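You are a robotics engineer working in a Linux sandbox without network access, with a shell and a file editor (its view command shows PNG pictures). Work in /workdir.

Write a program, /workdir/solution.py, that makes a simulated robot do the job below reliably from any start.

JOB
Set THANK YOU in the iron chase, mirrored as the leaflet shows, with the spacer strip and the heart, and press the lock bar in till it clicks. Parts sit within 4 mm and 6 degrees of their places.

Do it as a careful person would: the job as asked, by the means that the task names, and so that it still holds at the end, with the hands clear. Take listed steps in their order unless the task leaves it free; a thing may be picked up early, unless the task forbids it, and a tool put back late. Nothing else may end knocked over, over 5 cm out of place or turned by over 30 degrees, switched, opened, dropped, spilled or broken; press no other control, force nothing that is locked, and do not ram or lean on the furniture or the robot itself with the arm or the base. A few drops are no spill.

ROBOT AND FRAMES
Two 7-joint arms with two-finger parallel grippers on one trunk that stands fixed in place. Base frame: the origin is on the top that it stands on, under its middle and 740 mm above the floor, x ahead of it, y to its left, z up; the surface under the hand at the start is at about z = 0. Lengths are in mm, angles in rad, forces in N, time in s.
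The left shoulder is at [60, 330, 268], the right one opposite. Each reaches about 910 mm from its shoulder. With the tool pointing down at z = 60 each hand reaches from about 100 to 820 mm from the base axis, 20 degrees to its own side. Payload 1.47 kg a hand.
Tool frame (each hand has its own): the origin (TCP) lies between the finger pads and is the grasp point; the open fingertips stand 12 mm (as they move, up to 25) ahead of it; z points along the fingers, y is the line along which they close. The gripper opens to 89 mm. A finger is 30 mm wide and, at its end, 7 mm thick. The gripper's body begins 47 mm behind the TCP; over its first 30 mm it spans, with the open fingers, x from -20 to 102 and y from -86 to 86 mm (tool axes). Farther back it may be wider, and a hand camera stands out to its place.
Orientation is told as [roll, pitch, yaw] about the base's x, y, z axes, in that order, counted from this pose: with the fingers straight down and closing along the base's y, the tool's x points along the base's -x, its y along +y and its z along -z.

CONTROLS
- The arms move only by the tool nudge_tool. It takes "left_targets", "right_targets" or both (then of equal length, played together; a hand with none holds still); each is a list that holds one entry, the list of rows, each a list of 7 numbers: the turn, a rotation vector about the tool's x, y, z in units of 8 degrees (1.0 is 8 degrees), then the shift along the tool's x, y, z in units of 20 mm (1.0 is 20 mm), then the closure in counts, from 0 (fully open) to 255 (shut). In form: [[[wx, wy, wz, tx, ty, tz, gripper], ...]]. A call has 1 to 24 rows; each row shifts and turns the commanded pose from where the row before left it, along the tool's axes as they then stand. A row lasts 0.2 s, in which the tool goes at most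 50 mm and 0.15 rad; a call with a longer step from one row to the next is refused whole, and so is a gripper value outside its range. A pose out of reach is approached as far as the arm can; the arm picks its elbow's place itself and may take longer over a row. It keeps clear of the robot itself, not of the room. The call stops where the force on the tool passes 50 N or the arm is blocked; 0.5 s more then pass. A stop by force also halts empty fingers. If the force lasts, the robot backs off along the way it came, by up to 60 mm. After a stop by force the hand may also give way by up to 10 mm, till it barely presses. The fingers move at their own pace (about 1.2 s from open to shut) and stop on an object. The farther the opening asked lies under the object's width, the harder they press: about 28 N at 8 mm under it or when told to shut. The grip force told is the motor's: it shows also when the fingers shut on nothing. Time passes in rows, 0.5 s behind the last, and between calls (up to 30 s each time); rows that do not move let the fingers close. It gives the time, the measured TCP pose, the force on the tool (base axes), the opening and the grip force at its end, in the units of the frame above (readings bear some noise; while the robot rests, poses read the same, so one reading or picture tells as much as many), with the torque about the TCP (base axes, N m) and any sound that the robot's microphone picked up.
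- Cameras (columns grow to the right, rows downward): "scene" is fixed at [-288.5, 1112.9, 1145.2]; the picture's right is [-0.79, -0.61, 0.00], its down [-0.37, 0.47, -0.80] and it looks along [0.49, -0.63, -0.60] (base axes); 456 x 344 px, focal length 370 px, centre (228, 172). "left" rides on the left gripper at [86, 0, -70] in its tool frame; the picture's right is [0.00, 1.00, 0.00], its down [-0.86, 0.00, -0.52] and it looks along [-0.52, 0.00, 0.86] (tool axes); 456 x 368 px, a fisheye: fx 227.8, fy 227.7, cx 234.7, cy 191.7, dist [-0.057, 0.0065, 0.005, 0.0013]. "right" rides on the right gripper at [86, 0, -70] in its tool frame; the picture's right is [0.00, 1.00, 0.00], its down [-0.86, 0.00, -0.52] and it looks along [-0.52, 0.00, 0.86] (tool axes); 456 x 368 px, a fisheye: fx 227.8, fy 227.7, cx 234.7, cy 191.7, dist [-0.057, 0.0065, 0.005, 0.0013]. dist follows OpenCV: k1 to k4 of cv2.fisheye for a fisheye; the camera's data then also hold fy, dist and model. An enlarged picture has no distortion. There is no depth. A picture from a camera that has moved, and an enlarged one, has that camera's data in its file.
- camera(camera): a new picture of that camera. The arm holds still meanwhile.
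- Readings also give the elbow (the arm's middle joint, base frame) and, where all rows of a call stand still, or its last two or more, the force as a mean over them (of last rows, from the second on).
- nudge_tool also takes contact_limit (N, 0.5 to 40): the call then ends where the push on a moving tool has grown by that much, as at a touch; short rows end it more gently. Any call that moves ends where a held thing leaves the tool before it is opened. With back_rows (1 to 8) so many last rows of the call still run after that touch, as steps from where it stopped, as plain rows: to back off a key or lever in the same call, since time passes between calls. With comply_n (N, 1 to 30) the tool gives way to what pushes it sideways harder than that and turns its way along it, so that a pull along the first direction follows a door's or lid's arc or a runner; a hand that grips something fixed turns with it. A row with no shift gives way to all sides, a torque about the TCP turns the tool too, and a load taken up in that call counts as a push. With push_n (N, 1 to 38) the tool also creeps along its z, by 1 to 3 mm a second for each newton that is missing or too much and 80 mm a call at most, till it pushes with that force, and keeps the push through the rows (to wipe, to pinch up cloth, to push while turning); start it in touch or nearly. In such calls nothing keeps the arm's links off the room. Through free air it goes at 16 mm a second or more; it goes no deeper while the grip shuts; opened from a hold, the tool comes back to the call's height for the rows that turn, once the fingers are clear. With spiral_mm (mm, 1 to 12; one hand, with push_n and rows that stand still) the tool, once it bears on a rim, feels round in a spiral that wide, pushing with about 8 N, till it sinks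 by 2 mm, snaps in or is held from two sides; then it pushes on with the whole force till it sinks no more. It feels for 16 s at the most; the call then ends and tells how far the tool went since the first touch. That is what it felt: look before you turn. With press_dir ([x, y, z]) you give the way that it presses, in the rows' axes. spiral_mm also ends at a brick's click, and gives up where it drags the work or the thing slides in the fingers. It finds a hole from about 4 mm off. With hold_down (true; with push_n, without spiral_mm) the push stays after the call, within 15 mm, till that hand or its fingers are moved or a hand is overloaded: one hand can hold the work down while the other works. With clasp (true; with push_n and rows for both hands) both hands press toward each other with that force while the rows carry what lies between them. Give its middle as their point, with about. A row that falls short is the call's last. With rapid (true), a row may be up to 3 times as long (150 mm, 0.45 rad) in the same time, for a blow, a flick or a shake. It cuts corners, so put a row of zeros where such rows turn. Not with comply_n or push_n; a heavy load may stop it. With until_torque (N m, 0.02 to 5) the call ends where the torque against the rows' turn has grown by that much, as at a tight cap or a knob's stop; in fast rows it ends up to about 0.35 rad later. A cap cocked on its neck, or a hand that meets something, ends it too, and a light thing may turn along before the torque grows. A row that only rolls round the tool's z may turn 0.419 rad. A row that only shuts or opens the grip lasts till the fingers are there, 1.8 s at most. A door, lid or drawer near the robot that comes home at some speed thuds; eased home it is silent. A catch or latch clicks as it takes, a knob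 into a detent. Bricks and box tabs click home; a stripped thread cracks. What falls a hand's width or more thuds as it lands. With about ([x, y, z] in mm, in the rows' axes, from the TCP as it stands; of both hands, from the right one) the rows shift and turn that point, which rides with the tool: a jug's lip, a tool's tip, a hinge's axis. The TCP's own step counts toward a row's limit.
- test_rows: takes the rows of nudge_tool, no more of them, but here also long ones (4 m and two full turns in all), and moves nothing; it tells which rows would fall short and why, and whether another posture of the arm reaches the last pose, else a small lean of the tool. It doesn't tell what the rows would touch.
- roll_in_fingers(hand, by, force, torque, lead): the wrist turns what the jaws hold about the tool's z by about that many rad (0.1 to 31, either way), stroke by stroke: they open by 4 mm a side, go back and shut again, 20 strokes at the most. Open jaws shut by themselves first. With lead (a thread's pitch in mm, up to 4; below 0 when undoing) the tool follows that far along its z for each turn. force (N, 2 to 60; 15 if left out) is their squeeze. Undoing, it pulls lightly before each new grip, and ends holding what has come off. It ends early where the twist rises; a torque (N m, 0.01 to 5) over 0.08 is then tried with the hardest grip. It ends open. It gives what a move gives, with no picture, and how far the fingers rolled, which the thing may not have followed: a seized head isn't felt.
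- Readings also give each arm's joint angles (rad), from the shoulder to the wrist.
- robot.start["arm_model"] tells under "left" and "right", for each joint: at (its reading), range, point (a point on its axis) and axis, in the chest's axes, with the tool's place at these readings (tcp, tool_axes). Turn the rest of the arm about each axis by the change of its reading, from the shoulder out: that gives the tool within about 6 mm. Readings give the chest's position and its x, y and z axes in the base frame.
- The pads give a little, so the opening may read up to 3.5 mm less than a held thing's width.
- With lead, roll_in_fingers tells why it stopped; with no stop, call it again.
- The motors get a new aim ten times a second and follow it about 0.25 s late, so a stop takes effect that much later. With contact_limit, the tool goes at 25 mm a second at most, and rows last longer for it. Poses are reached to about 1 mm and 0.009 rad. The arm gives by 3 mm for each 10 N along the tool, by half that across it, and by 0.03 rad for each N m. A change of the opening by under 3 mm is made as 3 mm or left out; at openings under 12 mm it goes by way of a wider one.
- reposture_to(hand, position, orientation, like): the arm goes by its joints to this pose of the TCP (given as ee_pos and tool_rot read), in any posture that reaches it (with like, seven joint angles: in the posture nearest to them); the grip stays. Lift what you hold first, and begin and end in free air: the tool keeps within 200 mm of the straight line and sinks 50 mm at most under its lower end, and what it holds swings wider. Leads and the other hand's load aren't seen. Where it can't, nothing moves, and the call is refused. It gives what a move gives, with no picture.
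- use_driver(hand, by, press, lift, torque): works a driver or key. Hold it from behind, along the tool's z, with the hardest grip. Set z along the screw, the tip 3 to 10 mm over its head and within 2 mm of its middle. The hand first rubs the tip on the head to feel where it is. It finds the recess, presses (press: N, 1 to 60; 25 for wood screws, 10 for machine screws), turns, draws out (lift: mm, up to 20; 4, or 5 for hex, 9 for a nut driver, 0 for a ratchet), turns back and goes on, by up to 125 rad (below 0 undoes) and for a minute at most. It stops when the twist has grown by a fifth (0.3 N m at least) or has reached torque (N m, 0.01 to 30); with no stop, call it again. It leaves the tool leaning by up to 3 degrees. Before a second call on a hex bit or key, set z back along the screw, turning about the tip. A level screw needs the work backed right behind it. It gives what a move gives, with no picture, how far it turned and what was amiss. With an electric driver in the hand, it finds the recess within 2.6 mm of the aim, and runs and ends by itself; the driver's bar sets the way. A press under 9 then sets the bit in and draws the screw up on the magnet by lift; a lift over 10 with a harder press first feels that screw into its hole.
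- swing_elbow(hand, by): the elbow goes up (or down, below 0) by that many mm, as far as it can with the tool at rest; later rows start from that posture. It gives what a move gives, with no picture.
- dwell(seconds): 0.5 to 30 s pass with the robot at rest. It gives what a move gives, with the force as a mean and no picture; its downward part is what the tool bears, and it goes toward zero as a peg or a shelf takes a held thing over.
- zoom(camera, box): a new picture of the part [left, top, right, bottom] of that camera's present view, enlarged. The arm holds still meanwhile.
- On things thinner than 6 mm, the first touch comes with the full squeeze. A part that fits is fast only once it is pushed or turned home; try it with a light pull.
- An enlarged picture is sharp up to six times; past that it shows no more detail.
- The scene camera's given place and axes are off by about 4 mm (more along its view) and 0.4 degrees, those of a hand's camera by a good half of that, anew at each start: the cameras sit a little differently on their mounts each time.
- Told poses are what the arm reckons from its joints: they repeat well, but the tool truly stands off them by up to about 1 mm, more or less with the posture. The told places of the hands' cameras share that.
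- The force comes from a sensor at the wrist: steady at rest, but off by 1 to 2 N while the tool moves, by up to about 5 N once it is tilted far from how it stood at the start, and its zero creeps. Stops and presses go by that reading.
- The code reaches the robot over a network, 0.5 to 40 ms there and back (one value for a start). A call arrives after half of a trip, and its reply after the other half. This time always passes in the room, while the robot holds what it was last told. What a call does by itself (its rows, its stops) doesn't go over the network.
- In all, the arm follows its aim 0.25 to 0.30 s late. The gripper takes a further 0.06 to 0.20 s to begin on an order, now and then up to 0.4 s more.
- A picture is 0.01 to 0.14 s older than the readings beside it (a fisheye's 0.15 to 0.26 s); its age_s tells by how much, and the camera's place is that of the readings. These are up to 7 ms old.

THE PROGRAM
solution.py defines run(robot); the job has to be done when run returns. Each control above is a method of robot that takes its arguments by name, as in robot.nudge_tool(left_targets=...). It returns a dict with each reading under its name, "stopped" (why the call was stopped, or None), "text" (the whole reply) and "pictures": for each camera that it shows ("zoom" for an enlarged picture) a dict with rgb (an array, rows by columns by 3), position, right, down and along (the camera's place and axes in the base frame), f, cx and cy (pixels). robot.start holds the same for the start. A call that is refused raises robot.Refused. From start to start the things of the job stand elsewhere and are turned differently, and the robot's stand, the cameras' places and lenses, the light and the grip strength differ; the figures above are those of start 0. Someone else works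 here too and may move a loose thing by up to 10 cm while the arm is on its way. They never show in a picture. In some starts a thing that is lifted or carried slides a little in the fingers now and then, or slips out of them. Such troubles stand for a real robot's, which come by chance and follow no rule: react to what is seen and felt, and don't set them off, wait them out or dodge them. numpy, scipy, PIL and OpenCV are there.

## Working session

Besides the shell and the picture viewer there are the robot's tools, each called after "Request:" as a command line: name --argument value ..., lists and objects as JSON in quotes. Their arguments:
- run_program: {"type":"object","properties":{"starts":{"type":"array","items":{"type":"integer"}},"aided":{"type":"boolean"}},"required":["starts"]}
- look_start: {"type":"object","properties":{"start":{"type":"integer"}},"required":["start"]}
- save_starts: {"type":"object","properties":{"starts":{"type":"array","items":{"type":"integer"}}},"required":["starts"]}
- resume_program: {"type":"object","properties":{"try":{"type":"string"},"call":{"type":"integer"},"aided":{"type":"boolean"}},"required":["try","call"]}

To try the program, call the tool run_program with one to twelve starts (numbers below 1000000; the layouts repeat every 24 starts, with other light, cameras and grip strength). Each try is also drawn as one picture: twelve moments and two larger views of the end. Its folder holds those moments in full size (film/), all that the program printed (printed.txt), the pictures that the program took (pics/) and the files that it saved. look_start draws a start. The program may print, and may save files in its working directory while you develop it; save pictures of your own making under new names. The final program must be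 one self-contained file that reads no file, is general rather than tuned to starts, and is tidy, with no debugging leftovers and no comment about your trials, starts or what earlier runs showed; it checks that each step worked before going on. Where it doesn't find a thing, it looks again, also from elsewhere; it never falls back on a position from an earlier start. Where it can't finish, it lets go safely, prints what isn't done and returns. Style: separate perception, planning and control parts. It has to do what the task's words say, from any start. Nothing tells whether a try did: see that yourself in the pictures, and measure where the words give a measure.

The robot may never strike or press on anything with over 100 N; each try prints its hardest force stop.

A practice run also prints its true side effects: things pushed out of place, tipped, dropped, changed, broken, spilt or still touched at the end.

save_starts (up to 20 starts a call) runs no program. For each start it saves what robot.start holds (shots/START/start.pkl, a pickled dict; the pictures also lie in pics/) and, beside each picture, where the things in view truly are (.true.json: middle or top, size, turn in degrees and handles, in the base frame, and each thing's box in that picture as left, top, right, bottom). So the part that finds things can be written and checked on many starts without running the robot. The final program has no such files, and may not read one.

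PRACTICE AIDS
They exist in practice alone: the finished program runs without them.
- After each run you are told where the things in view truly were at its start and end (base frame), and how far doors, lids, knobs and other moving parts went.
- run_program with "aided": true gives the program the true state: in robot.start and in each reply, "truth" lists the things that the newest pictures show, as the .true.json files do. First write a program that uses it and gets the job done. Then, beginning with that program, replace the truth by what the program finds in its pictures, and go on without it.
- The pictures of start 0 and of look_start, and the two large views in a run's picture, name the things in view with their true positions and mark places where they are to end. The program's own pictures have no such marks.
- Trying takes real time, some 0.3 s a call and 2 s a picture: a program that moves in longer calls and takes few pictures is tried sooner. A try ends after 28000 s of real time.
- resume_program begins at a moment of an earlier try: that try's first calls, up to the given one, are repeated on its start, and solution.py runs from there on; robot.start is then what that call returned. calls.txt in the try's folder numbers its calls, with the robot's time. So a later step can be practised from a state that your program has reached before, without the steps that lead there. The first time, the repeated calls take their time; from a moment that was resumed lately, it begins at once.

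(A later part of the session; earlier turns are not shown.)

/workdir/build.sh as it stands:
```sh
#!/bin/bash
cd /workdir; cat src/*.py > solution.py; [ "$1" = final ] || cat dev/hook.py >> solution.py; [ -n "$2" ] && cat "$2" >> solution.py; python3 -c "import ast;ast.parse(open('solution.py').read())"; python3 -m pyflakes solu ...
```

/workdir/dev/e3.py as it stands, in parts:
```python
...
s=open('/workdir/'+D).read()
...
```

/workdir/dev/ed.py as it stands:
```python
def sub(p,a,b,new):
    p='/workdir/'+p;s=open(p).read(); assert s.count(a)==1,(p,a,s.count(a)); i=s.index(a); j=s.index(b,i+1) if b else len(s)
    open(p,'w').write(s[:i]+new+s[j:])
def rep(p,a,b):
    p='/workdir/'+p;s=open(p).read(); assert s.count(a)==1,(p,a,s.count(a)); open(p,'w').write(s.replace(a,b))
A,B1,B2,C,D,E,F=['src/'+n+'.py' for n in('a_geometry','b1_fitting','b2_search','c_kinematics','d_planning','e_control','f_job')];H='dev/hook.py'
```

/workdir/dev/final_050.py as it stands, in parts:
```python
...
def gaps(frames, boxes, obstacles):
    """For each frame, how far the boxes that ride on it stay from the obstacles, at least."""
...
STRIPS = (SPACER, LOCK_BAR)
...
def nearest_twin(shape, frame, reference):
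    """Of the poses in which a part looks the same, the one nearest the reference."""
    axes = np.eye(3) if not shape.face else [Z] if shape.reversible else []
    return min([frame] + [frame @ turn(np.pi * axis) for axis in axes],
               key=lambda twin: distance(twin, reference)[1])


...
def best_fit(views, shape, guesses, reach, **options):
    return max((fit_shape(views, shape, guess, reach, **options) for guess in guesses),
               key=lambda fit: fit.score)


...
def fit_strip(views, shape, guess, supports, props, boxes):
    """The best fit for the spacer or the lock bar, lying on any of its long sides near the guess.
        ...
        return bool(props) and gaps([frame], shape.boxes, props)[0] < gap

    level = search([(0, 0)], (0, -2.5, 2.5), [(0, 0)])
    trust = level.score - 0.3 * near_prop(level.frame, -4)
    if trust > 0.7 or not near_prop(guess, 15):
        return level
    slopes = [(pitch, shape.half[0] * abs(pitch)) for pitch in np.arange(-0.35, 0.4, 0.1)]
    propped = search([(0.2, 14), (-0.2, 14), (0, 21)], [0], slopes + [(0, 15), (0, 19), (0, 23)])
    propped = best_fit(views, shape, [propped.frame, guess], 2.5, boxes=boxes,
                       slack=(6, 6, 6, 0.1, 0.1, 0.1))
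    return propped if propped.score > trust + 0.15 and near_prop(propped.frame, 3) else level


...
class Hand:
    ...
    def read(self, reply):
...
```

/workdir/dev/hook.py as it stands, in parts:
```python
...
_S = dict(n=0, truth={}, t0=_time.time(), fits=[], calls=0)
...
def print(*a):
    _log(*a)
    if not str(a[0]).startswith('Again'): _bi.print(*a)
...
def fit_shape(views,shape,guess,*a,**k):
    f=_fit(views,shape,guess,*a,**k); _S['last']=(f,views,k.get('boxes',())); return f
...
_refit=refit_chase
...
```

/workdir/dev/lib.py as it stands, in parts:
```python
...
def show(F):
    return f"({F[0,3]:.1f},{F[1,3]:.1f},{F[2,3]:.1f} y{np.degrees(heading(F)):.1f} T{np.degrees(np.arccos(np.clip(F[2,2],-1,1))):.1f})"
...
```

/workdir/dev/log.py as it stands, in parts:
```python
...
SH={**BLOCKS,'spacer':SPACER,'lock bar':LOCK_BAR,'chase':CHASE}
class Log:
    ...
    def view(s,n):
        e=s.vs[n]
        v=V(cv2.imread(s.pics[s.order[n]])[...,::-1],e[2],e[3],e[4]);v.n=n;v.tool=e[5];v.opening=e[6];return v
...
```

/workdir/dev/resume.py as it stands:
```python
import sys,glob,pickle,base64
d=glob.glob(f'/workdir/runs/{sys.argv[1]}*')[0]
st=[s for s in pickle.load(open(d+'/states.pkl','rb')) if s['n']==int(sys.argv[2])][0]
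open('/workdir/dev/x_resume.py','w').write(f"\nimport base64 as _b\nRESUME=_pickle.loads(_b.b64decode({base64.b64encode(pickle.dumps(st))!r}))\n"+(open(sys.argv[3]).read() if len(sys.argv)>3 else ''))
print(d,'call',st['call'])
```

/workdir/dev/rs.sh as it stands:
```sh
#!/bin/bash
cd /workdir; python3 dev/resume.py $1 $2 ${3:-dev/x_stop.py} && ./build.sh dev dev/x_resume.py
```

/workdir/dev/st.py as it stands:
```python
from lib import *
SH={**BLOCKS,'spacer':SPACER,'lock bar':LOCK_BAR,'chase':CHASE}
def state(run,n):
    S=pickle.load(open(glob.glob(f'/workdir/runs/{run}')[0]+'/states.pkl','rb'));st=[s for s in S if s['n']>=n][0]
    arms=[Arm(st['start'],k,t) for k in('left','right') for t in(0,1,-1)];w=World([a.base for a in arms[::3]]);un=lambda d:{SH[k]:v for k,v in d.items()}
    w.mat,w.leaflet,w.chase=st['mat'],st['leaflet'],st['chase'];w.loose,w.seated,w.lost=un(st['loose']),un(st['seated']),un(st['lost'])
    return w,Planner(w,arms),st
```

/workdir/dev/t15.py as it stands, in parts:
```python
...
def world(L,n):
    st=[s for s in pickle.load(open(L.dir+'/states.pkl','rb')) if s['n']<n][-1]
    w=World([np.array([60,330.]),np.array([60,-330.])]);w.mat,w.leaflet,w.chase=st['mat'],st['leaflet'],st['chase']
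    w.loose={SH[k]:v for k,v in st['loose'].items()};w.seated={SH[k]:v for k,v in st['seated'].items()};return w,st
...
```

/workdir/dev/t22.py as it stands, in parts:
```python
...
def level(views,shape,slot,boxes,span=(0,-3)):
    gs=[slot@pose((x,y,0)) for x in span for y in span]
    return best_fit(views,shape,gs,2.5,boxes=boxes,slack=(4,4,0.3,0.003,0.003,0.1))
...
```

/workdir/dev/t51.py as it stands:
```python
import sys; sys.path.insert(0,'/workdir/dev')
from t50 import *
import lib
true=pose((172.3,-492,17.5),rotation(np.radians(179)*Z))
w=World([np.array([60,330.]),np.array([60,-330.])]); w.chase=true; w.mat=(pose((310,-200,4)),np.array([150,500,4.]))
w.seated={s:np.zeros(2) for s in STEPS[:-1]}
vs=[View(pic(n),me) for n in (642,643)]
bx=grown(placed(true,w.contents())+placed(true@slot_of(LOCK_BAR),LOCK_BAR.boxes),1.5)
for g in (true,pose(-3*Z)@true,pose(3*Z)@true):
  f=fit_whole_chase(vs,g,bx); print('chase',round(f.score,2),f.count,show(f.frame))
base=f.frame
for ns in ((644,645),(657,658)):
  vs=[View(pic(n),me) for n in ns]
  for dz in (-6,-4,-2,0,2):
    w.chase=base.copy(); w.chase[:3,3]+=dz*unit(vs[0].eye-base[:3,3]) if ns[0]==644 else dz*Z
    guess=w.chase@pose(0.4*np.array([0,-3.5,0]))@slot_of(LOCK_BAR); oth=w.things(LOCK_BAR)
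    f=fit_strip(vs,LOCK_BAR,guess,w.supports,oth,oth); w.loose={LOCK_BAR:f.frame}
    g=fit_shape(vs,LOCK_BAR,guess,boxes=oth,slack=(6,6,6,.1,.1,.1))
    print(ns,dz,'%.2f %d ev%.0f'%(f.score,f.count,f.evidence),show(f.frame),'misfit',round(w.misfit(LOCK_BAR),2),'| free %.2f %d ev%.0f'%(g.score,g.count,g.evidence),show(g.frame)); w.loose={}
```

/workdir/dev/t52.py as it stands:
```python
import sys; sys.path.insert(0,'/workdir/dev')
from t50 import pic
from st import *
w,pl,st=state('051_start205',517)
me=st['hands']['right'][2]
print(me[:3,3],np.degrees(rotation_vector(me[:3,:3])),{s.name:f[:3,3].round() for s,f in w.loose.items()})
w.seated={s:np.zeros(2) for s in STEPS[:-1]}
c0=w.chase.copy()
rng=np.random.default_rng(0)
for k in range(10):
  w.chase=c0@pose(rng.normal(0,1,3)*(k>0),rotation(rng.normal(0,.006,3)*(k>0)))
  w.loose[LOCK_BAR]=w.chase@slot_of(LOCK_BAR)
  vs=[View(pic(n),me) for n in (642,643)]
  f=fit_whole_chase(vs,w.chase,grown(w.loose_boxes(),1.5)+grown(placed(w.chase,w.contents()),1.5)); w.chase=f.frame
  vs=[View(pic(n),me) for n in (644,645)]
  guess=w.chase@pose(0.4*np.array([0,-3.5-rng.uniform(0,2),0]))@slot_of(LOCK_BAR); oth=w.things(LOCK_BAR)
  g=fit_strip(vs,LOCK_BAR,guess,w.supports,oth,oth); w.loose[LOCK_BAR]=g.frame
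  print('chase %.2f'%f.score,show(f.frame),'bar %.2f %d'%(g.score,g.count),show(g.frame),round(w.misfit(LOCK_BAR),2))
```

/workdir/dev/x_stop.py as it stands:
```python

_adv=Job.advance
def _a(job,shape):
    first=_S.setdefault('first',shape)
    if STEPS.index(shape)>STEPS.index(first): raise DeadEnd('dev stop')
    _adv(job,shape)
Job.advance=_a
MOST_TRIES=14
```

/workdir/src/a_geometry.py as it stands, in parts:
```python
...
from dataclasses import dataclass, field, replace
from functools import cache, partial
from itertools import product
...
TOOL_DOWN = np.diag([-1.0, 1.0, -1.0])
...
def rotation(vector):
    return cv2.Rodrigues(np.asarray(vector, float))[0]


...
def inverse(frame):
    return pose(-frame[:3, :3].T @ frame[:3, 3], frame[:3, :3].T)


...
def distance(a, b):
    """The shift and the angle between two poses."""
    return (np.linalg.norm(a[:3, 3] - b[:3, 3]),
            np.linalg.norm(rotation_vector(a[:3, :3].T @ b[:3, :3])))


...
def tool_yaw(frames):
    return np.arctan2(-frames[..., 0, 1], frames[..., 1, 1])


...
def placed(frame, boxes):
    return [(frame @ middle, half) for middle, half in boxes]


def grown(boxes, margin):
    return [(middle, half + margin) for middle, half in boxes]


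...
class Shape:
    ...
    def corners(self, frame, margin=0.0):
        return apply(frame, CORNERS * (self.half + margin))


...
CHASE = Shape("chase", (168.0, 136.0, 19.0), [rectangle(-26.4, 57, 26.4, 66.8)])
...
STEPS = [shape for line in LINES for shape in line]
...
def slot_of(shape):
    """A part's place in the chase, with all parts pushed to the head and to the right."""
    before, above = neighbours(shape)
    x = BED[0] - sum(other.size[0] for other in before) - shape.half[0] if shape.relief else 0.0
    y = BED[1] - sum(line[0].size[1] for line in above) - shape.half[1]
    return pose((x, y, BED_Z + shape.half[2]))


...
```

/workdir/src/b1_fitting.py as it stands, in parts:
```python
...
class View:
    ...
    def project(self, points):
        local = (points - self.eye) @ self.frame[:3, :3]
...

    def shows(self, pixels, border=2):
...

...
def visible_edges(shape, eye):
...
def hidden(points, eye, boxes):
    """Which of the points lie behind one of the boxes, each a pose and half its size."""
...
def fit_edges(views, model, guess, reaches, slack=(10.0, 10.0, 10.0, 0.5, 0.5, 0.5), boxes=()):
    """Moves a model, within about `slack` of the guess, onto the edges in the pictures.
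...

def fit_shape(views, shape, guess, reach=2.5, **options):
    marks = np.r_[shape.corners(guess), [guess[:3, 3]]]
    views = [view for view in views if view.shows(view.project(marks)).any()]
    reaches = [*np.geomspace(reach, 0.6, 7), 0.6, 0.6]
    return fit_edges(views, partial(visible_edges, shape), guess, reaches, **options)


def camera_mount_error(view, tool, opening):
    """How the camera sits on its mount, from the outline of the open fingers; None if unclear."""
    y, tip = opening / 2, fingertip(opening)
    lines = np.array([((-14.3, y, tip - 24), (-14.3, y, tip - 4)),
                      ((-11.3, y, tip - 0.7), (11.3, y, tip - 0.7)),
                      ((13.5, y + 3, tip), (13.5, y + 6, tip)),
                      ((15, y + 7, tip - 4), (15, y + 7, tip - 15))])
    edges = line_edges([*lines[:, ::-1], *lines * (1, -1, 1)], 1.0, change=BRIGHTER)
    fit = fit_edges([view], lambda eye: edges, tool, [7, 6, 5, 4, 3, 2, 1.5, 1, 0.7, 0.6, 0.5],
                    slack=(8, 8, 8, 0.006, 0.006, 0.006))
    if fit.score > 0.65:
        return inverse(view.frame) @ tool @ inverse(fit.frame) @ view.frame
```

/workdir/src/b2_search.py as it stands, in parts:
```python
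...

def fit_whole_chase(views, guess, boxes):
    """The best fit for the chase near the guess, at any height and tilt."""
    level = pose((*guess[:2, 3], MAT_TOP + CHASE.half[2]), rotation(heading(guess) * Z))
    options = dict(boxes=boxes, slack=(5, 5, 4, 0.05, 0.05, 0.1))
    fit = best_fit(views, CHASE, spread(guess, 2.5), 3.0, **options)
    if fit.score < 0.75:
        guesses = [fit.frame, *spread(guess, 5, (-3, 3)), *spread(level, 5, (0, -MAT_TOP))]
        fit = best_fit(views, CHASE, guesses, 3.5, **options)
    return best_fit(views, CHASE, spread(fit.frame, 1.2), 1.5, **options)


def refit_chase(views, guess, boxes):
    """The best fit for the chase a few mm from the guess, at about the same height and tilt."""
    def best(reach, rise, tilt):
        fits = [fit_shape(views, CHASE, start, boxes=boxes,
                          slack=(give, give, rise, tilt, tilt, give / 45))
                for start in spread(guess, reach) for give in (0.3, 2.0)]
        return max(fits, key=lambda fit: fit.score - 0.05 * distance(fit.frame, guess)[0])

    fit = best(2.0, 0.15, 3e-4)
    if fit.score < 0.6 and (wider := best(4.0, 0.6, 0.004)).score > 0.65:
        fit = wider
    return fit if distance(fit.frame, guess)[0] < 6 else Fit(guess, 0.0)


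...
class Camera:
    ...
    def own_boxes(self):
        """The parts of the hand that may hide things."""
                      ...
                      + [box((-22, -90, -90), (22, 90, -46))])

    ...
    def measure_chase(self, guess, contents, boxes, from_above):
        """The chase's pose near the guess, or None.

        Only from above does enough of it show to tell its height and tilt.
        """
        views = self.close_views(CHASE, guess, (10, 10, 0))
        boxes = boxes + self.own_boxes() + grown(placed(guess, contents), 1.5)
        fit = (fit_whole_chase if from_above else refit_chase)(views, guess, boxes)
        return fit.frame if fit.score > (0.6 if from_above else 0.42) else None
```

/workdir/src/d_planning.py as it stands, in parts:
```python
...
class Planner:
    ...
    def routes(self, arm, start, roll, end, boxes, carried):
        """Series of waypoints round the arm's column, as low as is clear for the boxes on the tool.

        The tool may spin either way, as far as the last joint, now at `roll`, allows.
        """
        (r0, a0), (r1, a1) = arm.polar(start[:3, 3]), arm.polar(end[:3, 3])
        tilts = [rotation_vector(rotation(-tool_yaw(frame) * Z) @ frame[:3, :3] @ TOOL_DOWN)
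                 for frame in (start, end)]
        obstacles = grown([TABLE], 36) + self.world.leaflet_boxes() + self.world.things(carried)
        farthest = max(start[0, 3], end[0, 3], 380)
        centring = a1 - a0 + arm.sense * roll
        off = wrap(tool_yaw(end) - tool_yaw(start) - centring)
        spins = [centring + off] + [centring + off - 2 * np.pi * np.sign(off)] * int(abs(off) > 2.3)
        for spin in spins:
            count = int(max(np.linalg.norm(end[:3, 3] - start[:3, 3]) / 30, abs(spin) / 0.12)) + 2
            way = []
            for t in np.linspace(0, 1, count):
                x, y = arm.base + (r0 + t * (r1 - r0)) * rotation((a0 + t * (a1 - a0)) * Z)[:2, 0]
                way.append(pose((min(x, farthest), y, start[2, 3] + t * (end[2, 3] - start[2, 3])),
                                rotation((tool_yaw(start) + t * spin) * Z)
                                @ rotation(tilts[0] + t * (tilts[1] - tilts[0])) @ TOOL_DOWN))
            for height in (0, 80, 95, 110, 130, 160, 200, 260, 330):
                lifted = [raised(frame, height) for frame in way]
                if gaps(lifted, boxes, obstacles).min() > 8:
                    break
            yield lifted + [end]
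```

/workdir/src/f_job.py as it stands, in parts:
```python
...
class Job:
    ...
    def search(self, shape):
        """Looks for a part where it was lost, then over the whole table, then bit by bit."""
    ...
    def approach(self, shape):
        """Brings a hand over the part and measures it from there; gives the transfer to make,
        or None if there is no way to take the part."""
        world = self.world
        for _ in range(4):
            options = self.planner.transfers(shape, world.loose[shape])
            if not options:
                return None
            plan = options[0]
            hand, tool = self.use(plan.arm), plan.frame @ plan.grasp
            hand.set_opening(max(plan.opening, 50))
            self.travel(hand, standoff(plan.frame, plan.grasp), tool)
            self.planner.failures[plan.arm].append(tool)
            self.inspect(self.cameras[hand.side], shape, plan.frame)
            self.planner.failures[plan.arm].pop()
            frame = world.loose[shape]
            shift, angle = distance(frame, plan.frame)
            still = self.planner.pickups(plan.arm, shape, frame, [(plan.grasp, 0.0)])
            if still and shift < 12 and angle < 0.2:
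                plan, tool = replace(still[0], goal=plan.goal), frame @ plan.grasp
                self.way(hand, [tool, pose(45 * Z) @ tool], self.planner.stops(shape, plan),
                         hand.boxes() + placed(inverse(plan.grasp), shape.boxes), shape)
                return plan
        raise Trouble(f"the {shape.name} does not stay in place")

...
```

View /workdir/m1.png

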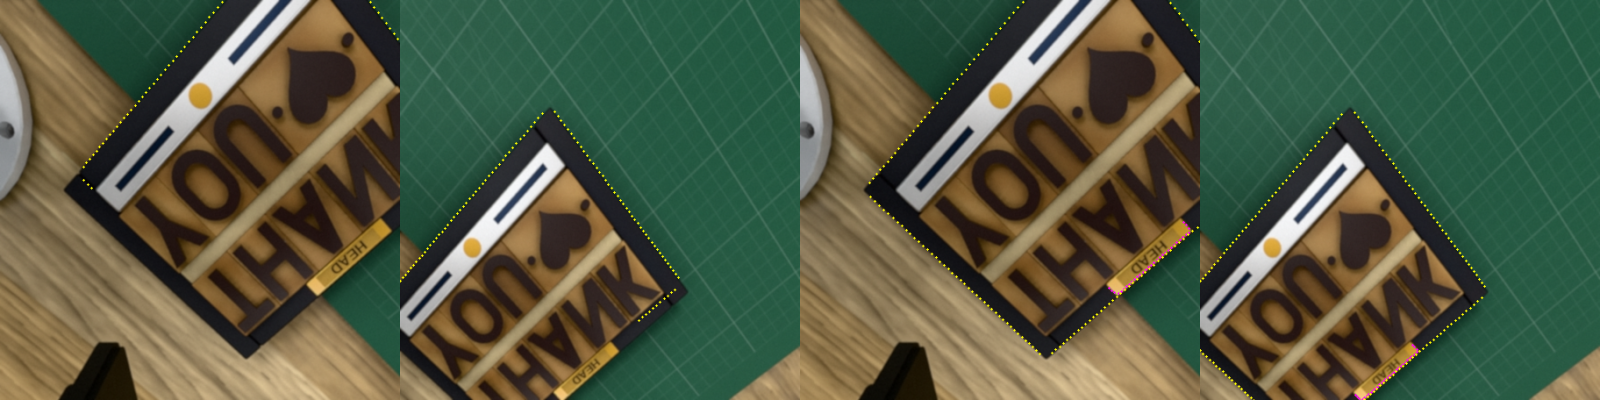

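```bash
cd /workdir && sed -n 28,75p dev/hook.py | cut -c1-230; cat dev/log.py | cut -c1-200 | head -24; cat runs/0[2-5]*/log.txt | grep 'chase above' | awk '{print $5}' | sort -n | awk '{a[NR]=$1} END{print NR, a[1],a[2],a[3],a[5],a[10],a[20],a[int(NR*.05)],a[int(NR*.5)]}'
```

```text
            except s.Refused as e:
                _S['n']+=1; _log('REFUSED',name,str(e)[:200]); raise
            _S['n']+=1; _S['calls']+=1; _S['t']=o.get('time_s',_S.get('t',0))
            for t in o.get('truth',[]) or []: _S['truth'][_short(t['name'])]=t
            extra=[l for l in o['text'].split('\n') if not l.split(':')[0].startswith(('time_s','left_','right_','chest','head')) and l.strip()]
            if name=='test_rows':
                if 'short' in o['text']: _log('  TEST',o['text'][:200])
            elif name!='zoom' and (o.get('stopped') or any(w in o['text'] for w in ('reach','heard'))): (lambda e:(e or not k.get('contact_limit')) and _log('  !',name[:6],e,o.get(('left' if 'left_targets' in k else 'right')+'_wri
            return o
        return call
_zoom=Camera.zoom
def _z(s,p):
    v=_zoom(s,p); v.n=_S['n']; _S['fits'].append(('view',v.n,v.frame,v.focal,v.centre,s.hand.pose,s.hand.opening)); return v
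Camera.zoom=_z
_fit=fit_shape
def fit_shape(views,shape,guess,*a,**k):
    f=_fit(views,shape,guess,*a,**k); _S['last']=(f,views,k.get('boxes',())); return f
_best=best_fit
def best_fit(views,shape,guesses,reach,**k):
    f=_best(views,shape,guesses,reach,**k); _S['last']=(f,views,k.get('boxes',())); return f
_refit=refit_chase
def refit_chase(views,guess,boxes):
    f=_refit(views,guess,boxes); _S['last']=(f,views,boxes); return f
_strip=fit_strip
def fit_strip(views,shape,guess,su,props,boxes):
    f=_strip(views,shape,guess,su,props,boxes); _S['last']=(f,views,boxes); return f
_tumbled=fit_tumbled
def fit_tumbled(views,shape,guess,boxes):
    f=_tumbled(views,shape,guess,boxes); _S['last']=(f,views,boxes); _keep('tumbled',shape,guess); _log('tumbled',shape.name,f'{f.score:.2f} {f.count}',_show(f.frame),_true(shape)); return f
def _wrap(cls,name,before=None,after=None):
    f=getattr(cls,name)
    def g(s,*a,**k):
        if before: before(s,*a,**k)
        r=f(s,*a,**k)
        if after: after(r,s,*a,**k)
        return r
    setattr(cls,name,g)
def _keep(kind,shape,guess):
    f,views,boxes=_S['last']; _S['fits'].append((kind,[v.n for v in views],shape.name,f.frame,f.score,guess,boxes)); return f
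_wrap(Camera,'calibrate',after=lambda r,s:_log('mount',s.hand.side,None if s.mount_error is None else _rel(s.mount_error)))
_wrap(Camera,'measure',after=lambda r,s,sh,g,su,b:(lambda f:_log('measure',sh.name,r is not None,f'{f.score:.2f}',_show(f.frame),_true(sh),'vs guess',_rel(inverse(g)@f.frame)))(_keep('measure',sh,g)))
_wrap(Planner,'transfers',after=lambda r,s,sh,fr:r and _log(' plan',sh.name,r[0].arm.side,r[0].arm.tuck,f'{r[0].cost:.1f}',r[0].goal is not None and _show(r[0].goal)))
_wrap(Camera,'measure_offered',after=lambda r,s,sh,g,b:(lambda f:_log('offered',sh.name,f'{f.score:.2f}',_rel(inverse(g)@f.frame)))(_keep('offered',sh,g)))
_wrap(Camera,'measure_held',after=lambda r,s,sh,g:(lambda f:_log('held',sh.name,f'{f.score:.2f}',r is not None and _rel(g@inverse(r)),f'w{s.hand.opening}'))(_keep('held',sh,s.hand.pose@inverse(g))))
_wrap(Camera,'measure_chase',after=lambda r,s,g,c,b,ro:(lambda f:_log('chase','above' if ro else 'hover',f'{f.score:.2f}',r is not None and _show(r),_true(CHASE),_rel(inverse(g)@(f.frame if r is None else r))))(_keep('chase',CHASE
_wrap(World,'take_in',after=lambda r,s,x:_log('world',s.leaflet and np.round(s.leaflet),'chase',s.chase is not None and _show(s.chase),'missing',[b.name for b in [*BLOCKS.values(),*STRIPS] if b not in s.loose and b not in s.seated
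_wrap(Job,'pick',before=lambda s,h,sh,p:_log('PICK',sh.name,h.side,f'open {p.opening} tuck {tuck_of(h.joints)}','grasp',p.grasp[:3,3].round(1),p.grasp[:3,0].round(2),'goal',p.goal is not None and _show(p.goal)))
_wrap(Hand,'reposture',after=lambda r,s,j:_log('reposture',s.side,r,tuck_of(j),s.pose[:3,3].round(),j.round(1),s.joints.round(1),f'd{abs(j-s.joints).max():.2f}',s.arm.clearance(j[None]).round()))
from lib import *
class V(View):
    def __init__(s,rgb,frame,focal,centre):
        s.frame=frame;s.eye=frame[:3,3];s.focal=focal;s.centre=centre;s.rgb=np.asarray(rgb,np.float32);s.tones=np.sqrt(cv2.GaussianBlur(s.rgb,(0,0),0.8)+4)
SH={**BLOCKS,'spacer':SPACER,'lock bar':LOCK_BAR,'chase':CHASE}
class Log:
    def __init__(s,run):
        s.dir=sorted(glob.glob(f'/workdir/runs/{run}*'),key=len)[0]
        s.L=pickle.load(open(s.dir+'/fits.pkl','rb'))
        s.vs={e[1]:e for e in s.L if e[0]=='view'}
        s.fits=[e for e in s.L if e[0]!='view']
        s.pics=sorted(glob.glob(s.dir+'/pics/*zoom*.png'),key=lambda p:int(os.path.basename(p).split('_')[0]))
        s.pics=s.pics[-len(s.vs):]; s.order={n:i for i,n in enumerate(sorted(s.vs))}
    def view(s,n):
        e=s.vs[n]
        v=V(cv2.imread(s.pics[s.order[n]])[...,::-1],e[2],e[3],e[4]);v.n=n;v.tool=e[5];v.opening=e[6];return v
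    def fit(s,n):
        return [e for e in s.fits if n in e[1]][0]
812 0.69 0.71 0.71 0.74 0.76 0.78 0.80 0.89
```

```bash
cd /workdir && python3 - <<'E'
import sys; sys.path.insert(0,'dev')
from ed import *
sub(B1,"def fit_shape(views, shape, guess, reach=2.5, **options):","def camera_mount_error",'''def fit_shape(views, shape, guess, reach=2.5, contents=(), **options):
    """Fits a shape; its `contents`, boxes in its own frame, move with it and hide some of it."""
    def model(eye):
        edges = visible_edges(shape, eye)
        return edges[~hidden(edges.points, eye, contents)]

    marks = np.r_[shape.corners(guess), [guess[:3, 3]]]
    views = [view for view in views if view.shows(view.project(marks)).any()]
    return fit_edges(views, model, guess, [*np.geomspace(reach, 0.6, 7), 0.6, 0.6], **options)


''')
rep(A,"from functools import cache, partial","from functools import cache")
rep(B2,"def fit_whole_chase(views, guess, boxes):","def fit_whole_chase(views, guess, contents, boxes):")
rep(B2,"options = dict(boxes=boxes, slack=(5, 5, 4, 0.05, 0.05, 0.1))","options = dict(contents=contents, boxes=boxes, slack=(5, 5, 4, 0.05, 0.05, 0.1))")
rep(B2,"def refit_chase(views, guess, boxes):","def refit_chase(views, guess, contents, boxes):")
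rep(B2,"fits = [fit_shape(views, CHASE, start, boxes=boxes,","fits = [fit_shape(views, CHASE, start, contents=contents, boxes=boxes,")
rep(B2,'''        boxes = boxes + self.own_boxes() + grown(placed(guess, contents), 1.5)
        fit = (fit_whole_chase if from_above else refit_chase)(views, guess, boxes)
''','''        fit = (fit_whole_chase if from_above else refit_chase)(views, guess, grown(contents, 1.5),
                                                               boxes + self.own_boxes())
''')
rep(H,'''def refit_chase(views,guess,boxes):
    f=_refit(views,guess,boxes); _S['last']=(f,views,boxes); return f''','''def refit_chase(views,guess,contents,boxes):
    f=_refit(views,guess,contents,boxes); _S['last']=(f,views,boxes); return f''')
E
grep -n "partial" src/*.py
sed -i 's/grown(w.loose_boxes(),1.5)+grown(placed(w.chase,w.contents()),1.5))/grown(w.contents(),1.5),grown(w.loose_boxes(),1.5))/' dev/t52.py && python3 dev/t52.py
cat > dev/t54.py <<'E'
import sys; sys.path.insert(0,'/workdir/dev')
from log import *
import re
from multiprocessing import Pool
cv2.setNumThreads(1)
SL=[b for s in STEPS for b in placed(slot_of(s),s.boxes)]
def job(run):
    L=Log(run); out=[]
    lines=[l for l in open(L.dir+'/log.txt') if re.search(r'chase (above|hover)',l)]
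    es=[e for e in L.fits if e[0]=='chase']
    for e,l in zip(es,lines):
        m=re.search(r'true\((-?\d+),(-?\d+),(-?[\d.]+)',l)
        if not m: continue
        true=np.array(m.groups(),float); g=e[5]; con=[];bx=[]
        for f,h in e[6]:
            loc=inverse(g)@f
            (con.append((loc,h)) if any(abs(loc-s).max()<1e-6 for s,_ in SL) else bx.append((f,h)))
        above='above' in l
        f=(fit_whole_chase if above else refit_chase)([L.view(n) for n in e[1]],g,con,bx)
        out.append((above,e[4],f.score,np.linalg.norm(e[3][:3,3]-true),np.linalg.norm(f.frame[:3,3]-true),distance(e[3],f.frame)[0],run,e[1][0]))
    return out
if __name__=='__main__':
    runs=[os.path.basename(d) for p in('031','048','051') for d in sorted(glob.glob(f'/workdir/runs/{p}_*'))]
    R=sum(Pool(min(8,os.cpu_count())).map(job,runs),[])
    for above in(True,False):
        r=[x for x in R if x[0]==above]; a=np.array([x[1:6] for x in r]); P=[0,2,50,98,100]
        print('above' if above else 'hover',len(r)); 
        for k,n in enumerate(('old score','new score','old err','new err','change')): print('  ',n,np.percentile(a[:,k],P))
        for x in sorted(r,key=lambda x:-x[5])[:4]: print('    ',np.round(x[1:6],2),x[6:])
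E
nproc; time OMP_NUM_THREADS=1 OPENBLAS_NUM_THREADS=1 python3 dev/t54.py
```

```text
[-2.34  0.25 -4.16] [ 0.06 -0.08  0.03] {'E': array([214.,  23.,  18.]), 'L': array([301., 162.,  18.])}
chase 0.70 (171.4,-491.5,16.1 y178.9 T0.7) bar 0.84 206 (173.2,-444.5,21.1 y178.9 T0.5) 0.13
chase 0.70 (171.4,-491.5,16.1 y178.9 T0.7) bar 0.84 206 (173.2,-444.5,21.1 y178.9 T0.5) 0.13
chase 0.70 (171.4,-491.5,16.1 y178.9 T0.7) bar 0.84 206 (173.2,-444.5,21.1 y178.9 T0.5) 0.13
chase 0.70 (171.4,-491.5,16.1 y178.9 T0.7) bar 0.84 206 (173.2,-444.5,21.1 y178.9 T0.5) 0.13
chase 0.70 (171.4,-491.5,16.1 y178.9 T0.7) bar 0.84 206 (173.2,-444.5,21.1 y178.9 T0.5) 0.12
chase 0.69 (171.3,-491.5,16.1 y178.9 T0.7) bar 0.84 206 (173.2,-444.5,21.1 y178.9 T0.5) 0.13
chase 0.68 (171.7,-491.9,17.4 y178.9 T1.1) bar 0.83 206 (172.5,-444.8,22.5 y178.7 T1.1) 0.13
chase 0.70 (171.4,-491.5,16.1 y178.9 T0.7) bar 0.84 206 (173.2,-444.5,21.1 y178.9 T0.5) 0.13
chase 0.68 (171.4,-491.5,16.1 y178.9 T0.7) bar 0.84 206 (173.2,-444.5,21.1 y178.9 T0.5) 0.13
chase 0.70 (171.4,-491.5,16.1 y178.9 T0.7) bar 0.84 206 (173.2,-444.5,21.1 y178.9 T0.5) 0.13
2
above 253
   old score [0.69 0.75 0.89 0.96 0.98]
   new score [0.71 0.77 0.89 0.96 0.98]
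   old err [0.14 0.44 1.65 3.23 3.98]
   new err [0.14 0.44 1.65 3.23 3.98]
   change [0.   0.   0.   0.12 0.38]
     [0.81 0.8  1.95 1.76 0.38] ('031_start147', 323)
     [0.92 0.96 0.98 1.01 0.29] ('031_start150', 509)
     [0.87 0.89 1.62 1.57 0.25] ('048_start174', 417)
     [0.92 0.93 3.04 2.93 0.15] ('048_start174', 293)
hover 299
   old score [0.44 0.56 0.78 0.91 0.98]
   new score [0.44 0.55 0.78 0.91 0.98]
   old err [0.1  0.58 1.46 2.98 3.9 ]
   new err [0.1  0.48 1.46 3.   3.99]
   change [0.   0.   0.   0.37 2.67]
     [0.67 0.66 2.79 0.46 2.67] ('031_start151', 576)
     [0.68 0.71 1.45 0.54 1.15] ('048_start174', 569)
     [0.84 0.89 0.84 1.49 1.11] ('048_start173', 180)
     [0.49 0.53 2.26 1.37 0.98] ('048_start175', 314)
real	2m24.168s
user	4m12.581s
sys	0m1.855s
```

```bash
cd /workdir && python3 - <<'E'
import sys; sys.path.insert(0,'dev')
from ed import *
rep(B2,'''    propped = best_fit(views, shape, [propped.frame, guess], 2.5, boxes=boxes,
                       slack=(6, 6, 6, 0.1, 0.1, 0.1))
''','''    propped = max((fit_shape(views, shape, frame, boxes=boxes, slack=(6, 6, 6, 0.1, 0.1, 0.1))
                   for frame in (propped.frame, level.frame, guess)), key=merit)
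''')
E
cat > dev/t55.py <<'E'
import sys; sys.path.insert(0,'/workdir/dev')
from log import *
import re, st as ST
from multiprocessing import Pool
cv2.setNumThreads(1)
OLD={}; exec(open('/workdir/dev/final_050.py').read(),OLD)
def job(run):
    L=Log(run); out=[]; w=ST.state(run,0)[0]
    lines=iter([l for l in open(L.dir+'/log.txt') if re.search(r's measure ',l)])
    for e in L.fits:
        if e[0]=='chase' and e[4]>.6: w.chase=e[3]
        if e[0]!='measure': continue
        l=next(lines); sh=SH[e[2]]
        if sh not in STRIPS: continue
        bx=list(e[6]); props=bx[:-7]
        if not props or gaps([e[5]],sh.boxes,props)[0]>=15: continue
        vs=[L.view(n) for n in e[1]]
        f=fit_strip(vs,sh,e[5],w.supports,props,bx)
        d=distance(nearest_twin(sh,f.frame,e[3]),e[3])
        out.append((d[0]>1.5 or d[1]>.1,run,e[1][0],sh.name,'old %.2f'%e[4],show(e[3]),'new %.2f'%f.score,show(f.frame),re.search(r'true\(.*?\)',l).group(0) if 'true(' in l else ''))
    return out
if __name__=='__main__':
    runs=[os.path.basename(d) for p in('031','035','048','051') for d in sorted(glob.glob(f'/workdir/runs/{p}_*')) if os.path.exists(d+'/fits.pkl')]
    R=sum(Pool(2).map(job,runs),[]); print(len(R),sum(r[0] for r in R))
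    for r in [r for r in R if r[0]][:16]: print(*r[1:])
E
sed -i 's/f=fit_whole_chase(vs,g,bx)/f=fit_whole_chase(vs,g,[],bx)/' dev/t51.py; python3 dev/t51.py | tail -5; time OMP_NUM_THREADS=1 OPENBLAS_NUM_THREADS=1 python3 dev/t55.py
```

```text
(657, 658) -6 0.85 91 ev32 (186.4,-444.8,27.8 y179.0 T179.1) misfit 14.22 | free 0.58 218 ev19 (169.3,-447.6,14.1 y178.9 T7.5)
(657, 658) -4 0.76 65 ev17 (167.6,-445.8,14.0 y178.8 T89.9) misfit 7.14 | free 0.67 217 ev36 (173.9,-445.5,22.3 y179.6 T2.7)
(657, 658) -2 0.62 219 ev27 (171.2,-446.0,18.5 y179.2 T0.8) misfit 0.09 | free 0.67 215 ev37 (174.0,-445.5,22.4 y179.6 T2.7)
(657, 658) 0 0.63 213 ev28 (171.8,-445.8,20.5 y179.1 T0.6) misfit 0.06 | free 0.78 209 ev59 (173.8,-445.1,25.4 y179.2 T0.8)
(657, 658) 2 0.68 213 ev39 (171.2,-445.5,22.6 y179.0 T0.1) misfit 0.09 | free 0.78 207 ev59 (173.8,-445.1,25.5 y179.2 T0.8)
108 3
031_start156 439 lock bar old 0.91 (250.6,493.1,16.1 y4.2 T90.0) new 0.91 (250.6,493.1,16.1 y4.2 T90.0) true(251,493,16.0 y-176 T90)
035_start149 382 spacer old 0.85 (295.2,-11.8,17.0 y72.7 T0.0) new 0.95 (300.5,4.0,36.0 y72.6 T2.0) true(303,7,36.0 y73 T0)
035_start149 387 spacer old 0.89 (293.7,-16.7,17.0 y72.6 T0.0) new 0.98 (301.8,8.1,36.4 y72.6 T0.4) true(303,7,36.0 y73 T0)
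real	0m31.435s
user	0m56.948s
sys	0m0.307s
```

```bash
cd /workdir && python3 - <<'E'
L=[l.split() for l in open('runs/050_start208/calls.txt')]
s=''.join({'test_rows':'T','nudge_tool':'n','zoom':'z','reposture_to':'R','swing_elbow':'s'}.get(l[3],'?') for l in L)
for i in range(0,len(s),115): print(i,L[i][1],s[i:i+115])
E
```

```text
0 0.0 TnnTnnzzzzzTnzzzzTnTnnzzzzzTnzzzzTnnzzTnnnTnnzTnnnnTnzzznnnnnnnnnnTnzzzTnnnTnnzTnnnnTnzzznnnnnnnnnTnzzznTnnznTnnszz
115 195.1 zzzzTnnnTnnzTnnnnTnnzzznnnnnnnnnTnzzznTnzTnnzTnnnnTnzzznnnnnnnnnTnnzzznTnnzTnnnnTnzzznnnnnnnnnnnnTnnzzznTnzzTnnnnnT
230 373.9 nnzzzznnnnnnnTnnnTnnzznnnnnnnnTnzzzzTnnTnRRRRRnTTnnnzTnnnnnTnznnnnTnRRRRRnTnzTnnnnTnzzznnnnnnnnnTnnzzznTnnzTnnnnTnz
345 556.7 zznnnnnnnnnTnnzzznTTnnnTnnzTTTnzTTTnzTTnzTTnzTTnzTTnzTTnzTTnzTTnzTTnzTTTnzTTnzTTnzTTnzTTnzTTTnzTTTnzTTTnnTnnzTTnnnn
460 685.9 nTTnznnnnTnnnTnnzTnnnnTnzzznnnnnnnnnTnzzznTnnzTnnnnTnnzzznnnnnnnnnnnnTnzzzzzzzzzzzzzTnnnTnzznTnzzTnnnnnTnnzznTnnnzz
575 844.9 nnnnnTnnRRRRRTnTnzznnnnnTnnzzTTnnzzTTnnnTnnzzTnnnnnTnnzzzznnnnnnnnTnnzzzznTnnzznnnnnnnnnnnTnnzzzzzzzzzzzzzzzTnn
```

```bash
cd /workdir && python3 - <<'E'
import sys; sys.path.insert(0,'dev')
from ed import *
rep(D,'''        The tool may spin either way, as far as the last joint, now at `roll`, allows.
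''','''        The tool may spin either way, as far as the last joint, now at `roll`, allows.  It does
        so all along the way, or else in its second or first half.
''')
rep(D,'''        for spin in spins:
            count = int(max(np.linalg.norm(end[:3, 3] - start[:3, 3]) / 30, abs(spin) / 0.12)) + 2
            way = []
            for t in np.linspace(0, 1, count):
''','''        length = np.linalg.norm(end[:3, 3] - start[:3, 3])
        for stretch, spin in product(((0, 1), (0.5, 1), (0, 0.5)), spins):
            count = int(max(length / 30, abs(spin) / 0.12 / np.ptp(stretch))) + 2
            way = []
            for t in np.linspace(0, 1, count):
                share = np.interp(t, stretch, (0, 1))
''')
rep(D,'''                                rotation((tool_yaw(start) + t * spin) * Z)
                                @ rotation(tilts[0] + t * (tilts[1] - tilts[0])) @ TOOL_DOWN))''','''                                rotation((tool_yaw(start) + share * spin) * Z)
                                @ rotation(tilts[0] + share * (tilts[1] - tilts[0])) @ TOOL_DOWN))''')
rep(F,'''            self.planner.failures[plan.arm].pop()
            frame = world.loose[shape]
''','''            self.planner.failures[plan.arm].pop()
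            frame = world.loose[shape]
''')
E
awk 'length>100' src/*.py; grep -n "STATE U" runs/051_start208/log.txt | head -2 | cut -c1-60; dev/rs.sh 051_start208 392
```

```text
156:#392 630s STATE U left [ 0.8 -0.2  0.   2.5  0.2  1.  -2
160:#394 633s STATE U left [ 0.8 -0.2  0.   2.5  0.2  1.  -2
/workdir/runs/051_start208 call 392
2794 solution.py
```

Request:
resume_program --try "051_start208" --call 392 --aided true

```text
start 208: the program ran to its end; ended at 763 s after 76 calls; force stops 0; side effects: none; picture: runs/052_start208/film.png
truly, at the start (base frame, mm): iron chase middle [183.0, 62.0, 18.0], turned -137.0 degrees; letter t block middle [448.0, 116.0, 20.0], turned -168.0 degrees; letter h block middle [402.0, -337.0, 20.0], turned 3.0 degrees; letter a block middle [261.0, 331.0, 20.0], turned 95.0 degrees; letter n block middle [145.0, -114.0, 17.0], turned -64.0 degrees; letter k block middle [422.0, 359.0, 20.0], turned -62.0 degrees; letter y block middle [151.0, 260.0, 17.0], turned 7.0 degrees; letter o block middle [233.0, 490.0, 20.0], turned 73.0 degrees; letter u block middle [32.0, -112.0, 12.0], turned 108.0 degrees; heart block middle [483.0, -235.0, 16.0], turned 63.0 degrees; spacer strip middle [408.0, 237.0, 17.0], turned -116.0 degrees; lock bar middle [421.0, 464.0, 16.0], turned -127.0 degrees; letter l block middle [310.0, 410.0, 20.0], turned -100.0 degrees; wood type leaflet middle [584.0, 240.0, 133.0], turned -90.0 degrees; green work mat middle [310.0, 50.0, 4.0], turned -90.0 degrees; receipt printer plug middle [770.0, -120.0, 186.0], turned 90.0 degrees
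truly, at the end (base frame, mm): iron chase middle [183.0, 62.0, 18.0], turned -137.0 degrees; letter t block middle [164.0, -2.0, 24.0], turned -137.0 degrees; letter h block middle [184.0, 17.0, 24.0], turned 43.0 degrees; letter a block middle [206.0, 36.0, 24.0], turned -137.0 degrees; letter n block middle [227.0, 56.0, 24.0], turned 43.0 degrees; letter k block middle [248.0, 76.0, 24.0], turned -137.0 degrees; letter y block middle [130.0, 36.0, 24.0], turned -137.0 degrees; letter o block middle [151.0, 56.0, 24.0], turned 43.0 degrees; letter u block middle [172.0, 77.0, 24.0], turned -137.0 degrees; heart block middle [484.0, -235.0, 16.0], turned 63.0 degrees; spacer strip middle [188.0, 55.0, 21.0], turned 43.0 degrees; lock bar middle [421.0, 464.0, 16.0], turned -127.0 degrees
Not done: heart, lock bar, the click; dev stop.
```

```bash
cd /workdir; grep -E 'Again|TEST|plan U|PICK|SEATED' runs/052_start208/log.txt | sed 's/hand would fall short: row [0-9, ]*//' | cut -c1-120 | head -30
```

```text
#392 0s  plan U left 0 7.8 (375.0,0.0,18.0 y0.0 T0.0)
#394 634s   TEST left (row 13: the arm would meet the robot's body; short by 26.0 mm and 0.279 rad; another posture of t
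#395 634s   TEST left (row 14: the arm would meet the robot's body; short by 3.0 mm and 0.052 rad; another posture of th
#402 651s PICK U left open 41.5 tuck 0 grasp [ 0.  22.7 20.5] [ 0.   -0.76  0.64] goal (375.0,0.0,18.0 y0.0 T0.0)
#409 661s Again: the U slipped out.
#436 690s  plan U left 0 1.0 False
#441 720s PICK U left open 56.0 tuck 0 grasp [ 0.   0.  25.2] [-1.  0.  0.] goal False
#465 756s SEATED U misfit 0.11 [-0.25 -1.09 0.56 r[-0.1 -0.1 -0.2]]
```

```bash
cd /workdir && python3 - <<'E'
import glob,re,numpy as np,collections
C=collections.defaultdict(lambda:[0,0]);S=[]
for p in ('023','025','026','031','048','051','052'):
  for f in sorted(glob.glob(f'runs/{p}_*/log.txt')):
    cur=None
    for l in open(f):
        m=re.search(r'PICK (.*?) (left|right) open (\S+) tuck (\S+) grasp \[(.*?)\] \[(.*?)\] goal (\S)',l)
        if m:
            cur=None
            if m.group(1) in('spacer','lock bar'): continue
            g=np.array(m.group(5).split(),float);x=np.array(m.group(6).split(),float)
            lean=round(abs(x[2]),1); off=np.hypot(g[0],g[1])
            cur=('seat' if m.group(7)=='F' else 'stage',lean,'far' if off>18 else 'near'); C[cur][0]+=1; info=(f.split('/')[1],l.split()[0],m.group(1),g,x)
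        elif cur and 'release' in l: cur=None
        elif cur and 'missed' in l: C[cur][0]-=1; cur=None
        elif cur and 'slipped out' in l: C[cur][1]+=1; S.append((cur,info)); cur=None
for k in sorted(C): print(k,C[k])
for c,i in S:
    if c[1]>=.5: print(c,*i)
E
```

```text
('seat', np.float64(0.0), 'near') [263, 9]
('seat', np.float64(0.3), 'near') [59, 1]
('seat', np.float64(0.5), 'near') [49, 1]
('stage', np.float64(0.0), 'near') [13, 0]
('stage', np.float64(0.3), 'far') [5, 0]
('stage', np.float64(0.3), 'near') [12, 0]
('stage', np.float64(0.6), 'far') [4, 2]
('stage', np.float64(0.6), 'near') [5, 0]
('stage', np.float64(0.8), 'far') [1, 0]
('seat', np.float64(0.5), 'near') 026_start148 #395 U [ 4.1  0.  24.9] [ 0.85  0.   -0.52]
('stage', np.float64(0.6), 'far') 051_start208 #405 U [  0.  -29.7  20.5] [0.   0.76 0.64]
('stage', np.float64(0.6), 'far') 052_start208 #402 U [ 0.  22.7 20.5] [ 0.   -0.76  0.64]
```

```bash
cd /workdir && ./build.sh final && wc -l solution.py && grep -nE 'truth|open\(|pickle' solution.py; awk 'length>100' src/*.py | head; python3 -c "import ast;ast.parse(open('solution.py').read());print('ok')"; diff <(cat dev/final_050.py) solution.py | head -150
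```

```text
2649 solution.py
2649 solution.py
ok
10c10
< from functools import cache, partial
---
> from functools import cache
543c543,548
< def fit_shape(views, shape, guess, reach=2.5, **options):
---
> def fit_shape(views, shape, guess, reach=2.5, contents=(), **options):
>     """Fits a shape; its `contents`, boxes in its own frame, move with it and hide some of it."""
>     def model(eye):
>         edges = visible_edges(shape, eye)
>         return edges[~hidden(edges.points, eye, contents)]
> 
546,547c551
<     reaches = [*np.geomspace(reach, 0.6, 7), 0.6, 0.6]
<     return fit_edges(views, partial(visible_edges, shape), guess, reaches, **options)
---
>     return fit_edges(views, model, guess, [*np.geomspace(reach, 0.6, 7), 0.6, 0.6], **options)
756c760
< def fit_whole_chase(views, guess, boxes):
---
> def fit_whole_chase(views, guess, contents, boxes):
759c763
<     options = dict(boxes=boxes, slack=(5, 5, 4, 0.05, 0.05, 0.1))
---
>     options = dict(contents=contents, boxes=boxes, slack=(5, 5, 4, 0.05, 0.05, 0.1))
767c771
< def refit_chase(views, guess, boxes):
---
> def refit_chase(views, guess, contents, boxes):
770c774
<         fits = [fit_shape(views, CHASE, start, boxes=boxes,
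---
>         fits = [fit_shape(views, CHASE, start, contents=contents, boxes=boxes,
891,892c895,896
<     propped = best_fit(views, shape, [propped.frame, guess], 2.5, boxes=boxes,
<                        slack=(6, 6, 6, 0.1, 0.1, 0.1))
---
>     propped = max((fit_shape(views, shape, frame, boxes=boxes, slack=(6, 6, 6, 0.1, 0.1, 0.1))
>                    for frame in (propped.frame, level.frame, guess)), key=merit)
1184,1185c1188,1189
<         boxes = boxes + self.own_boxes() + grown(placed(guess, contents), 1.5)
<         fit = (fit_whole_chase if from_above else refit_chase)(views, guess, boxes)
---
>         fit = (fit_whole_chase if from_above else refit_chase)(views, guess, grown(contents, 1.5),
>                                                                boxes + self.own_boxes())
1871c1875,1876
<         The tool may spin either way, as far as the last joint, now at `roll`, allows.
---
>         The tool may spin either way, as far as the last joint, now at `roll`, allows.  It does
>         so all along the way, or else in its second or first half.
1881,1882c1886,1888
<         for spin in spins:
<             count = int(max(np.linalg.norm(end[:3, 3] - start[:3, 3]) / 30, abs(spin) / 0.12)) + 2
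---
>         length = np.linalg.norm(end[:3, 3] - start[:3, 3])
>         for stretch, spin in product(((0, 1), (0.5, 1), (0, 0.5)), spins):
>             count = int(max(length / 30, abs(spin) / 0.12 / np.ptp(stretch))) + 2
1884a1891
>                 share = np.interp(t, stretch, (0, 1))
1887,1888c1894,1895
<                                 rotation((tool_yaw(start) + t * spin) * Z)
<                                 @ rotation(tilts[0] + t * (tilts[1] - tilts[0])) @ TOOL_DOWN))
---
>                                 rotation((tool_yaw(start) + share * spin) * Z)
>                                 @ rotation(tilts[0] + share * (tilts[1] - tilts[0])) @ TOOL_DOWN))
```

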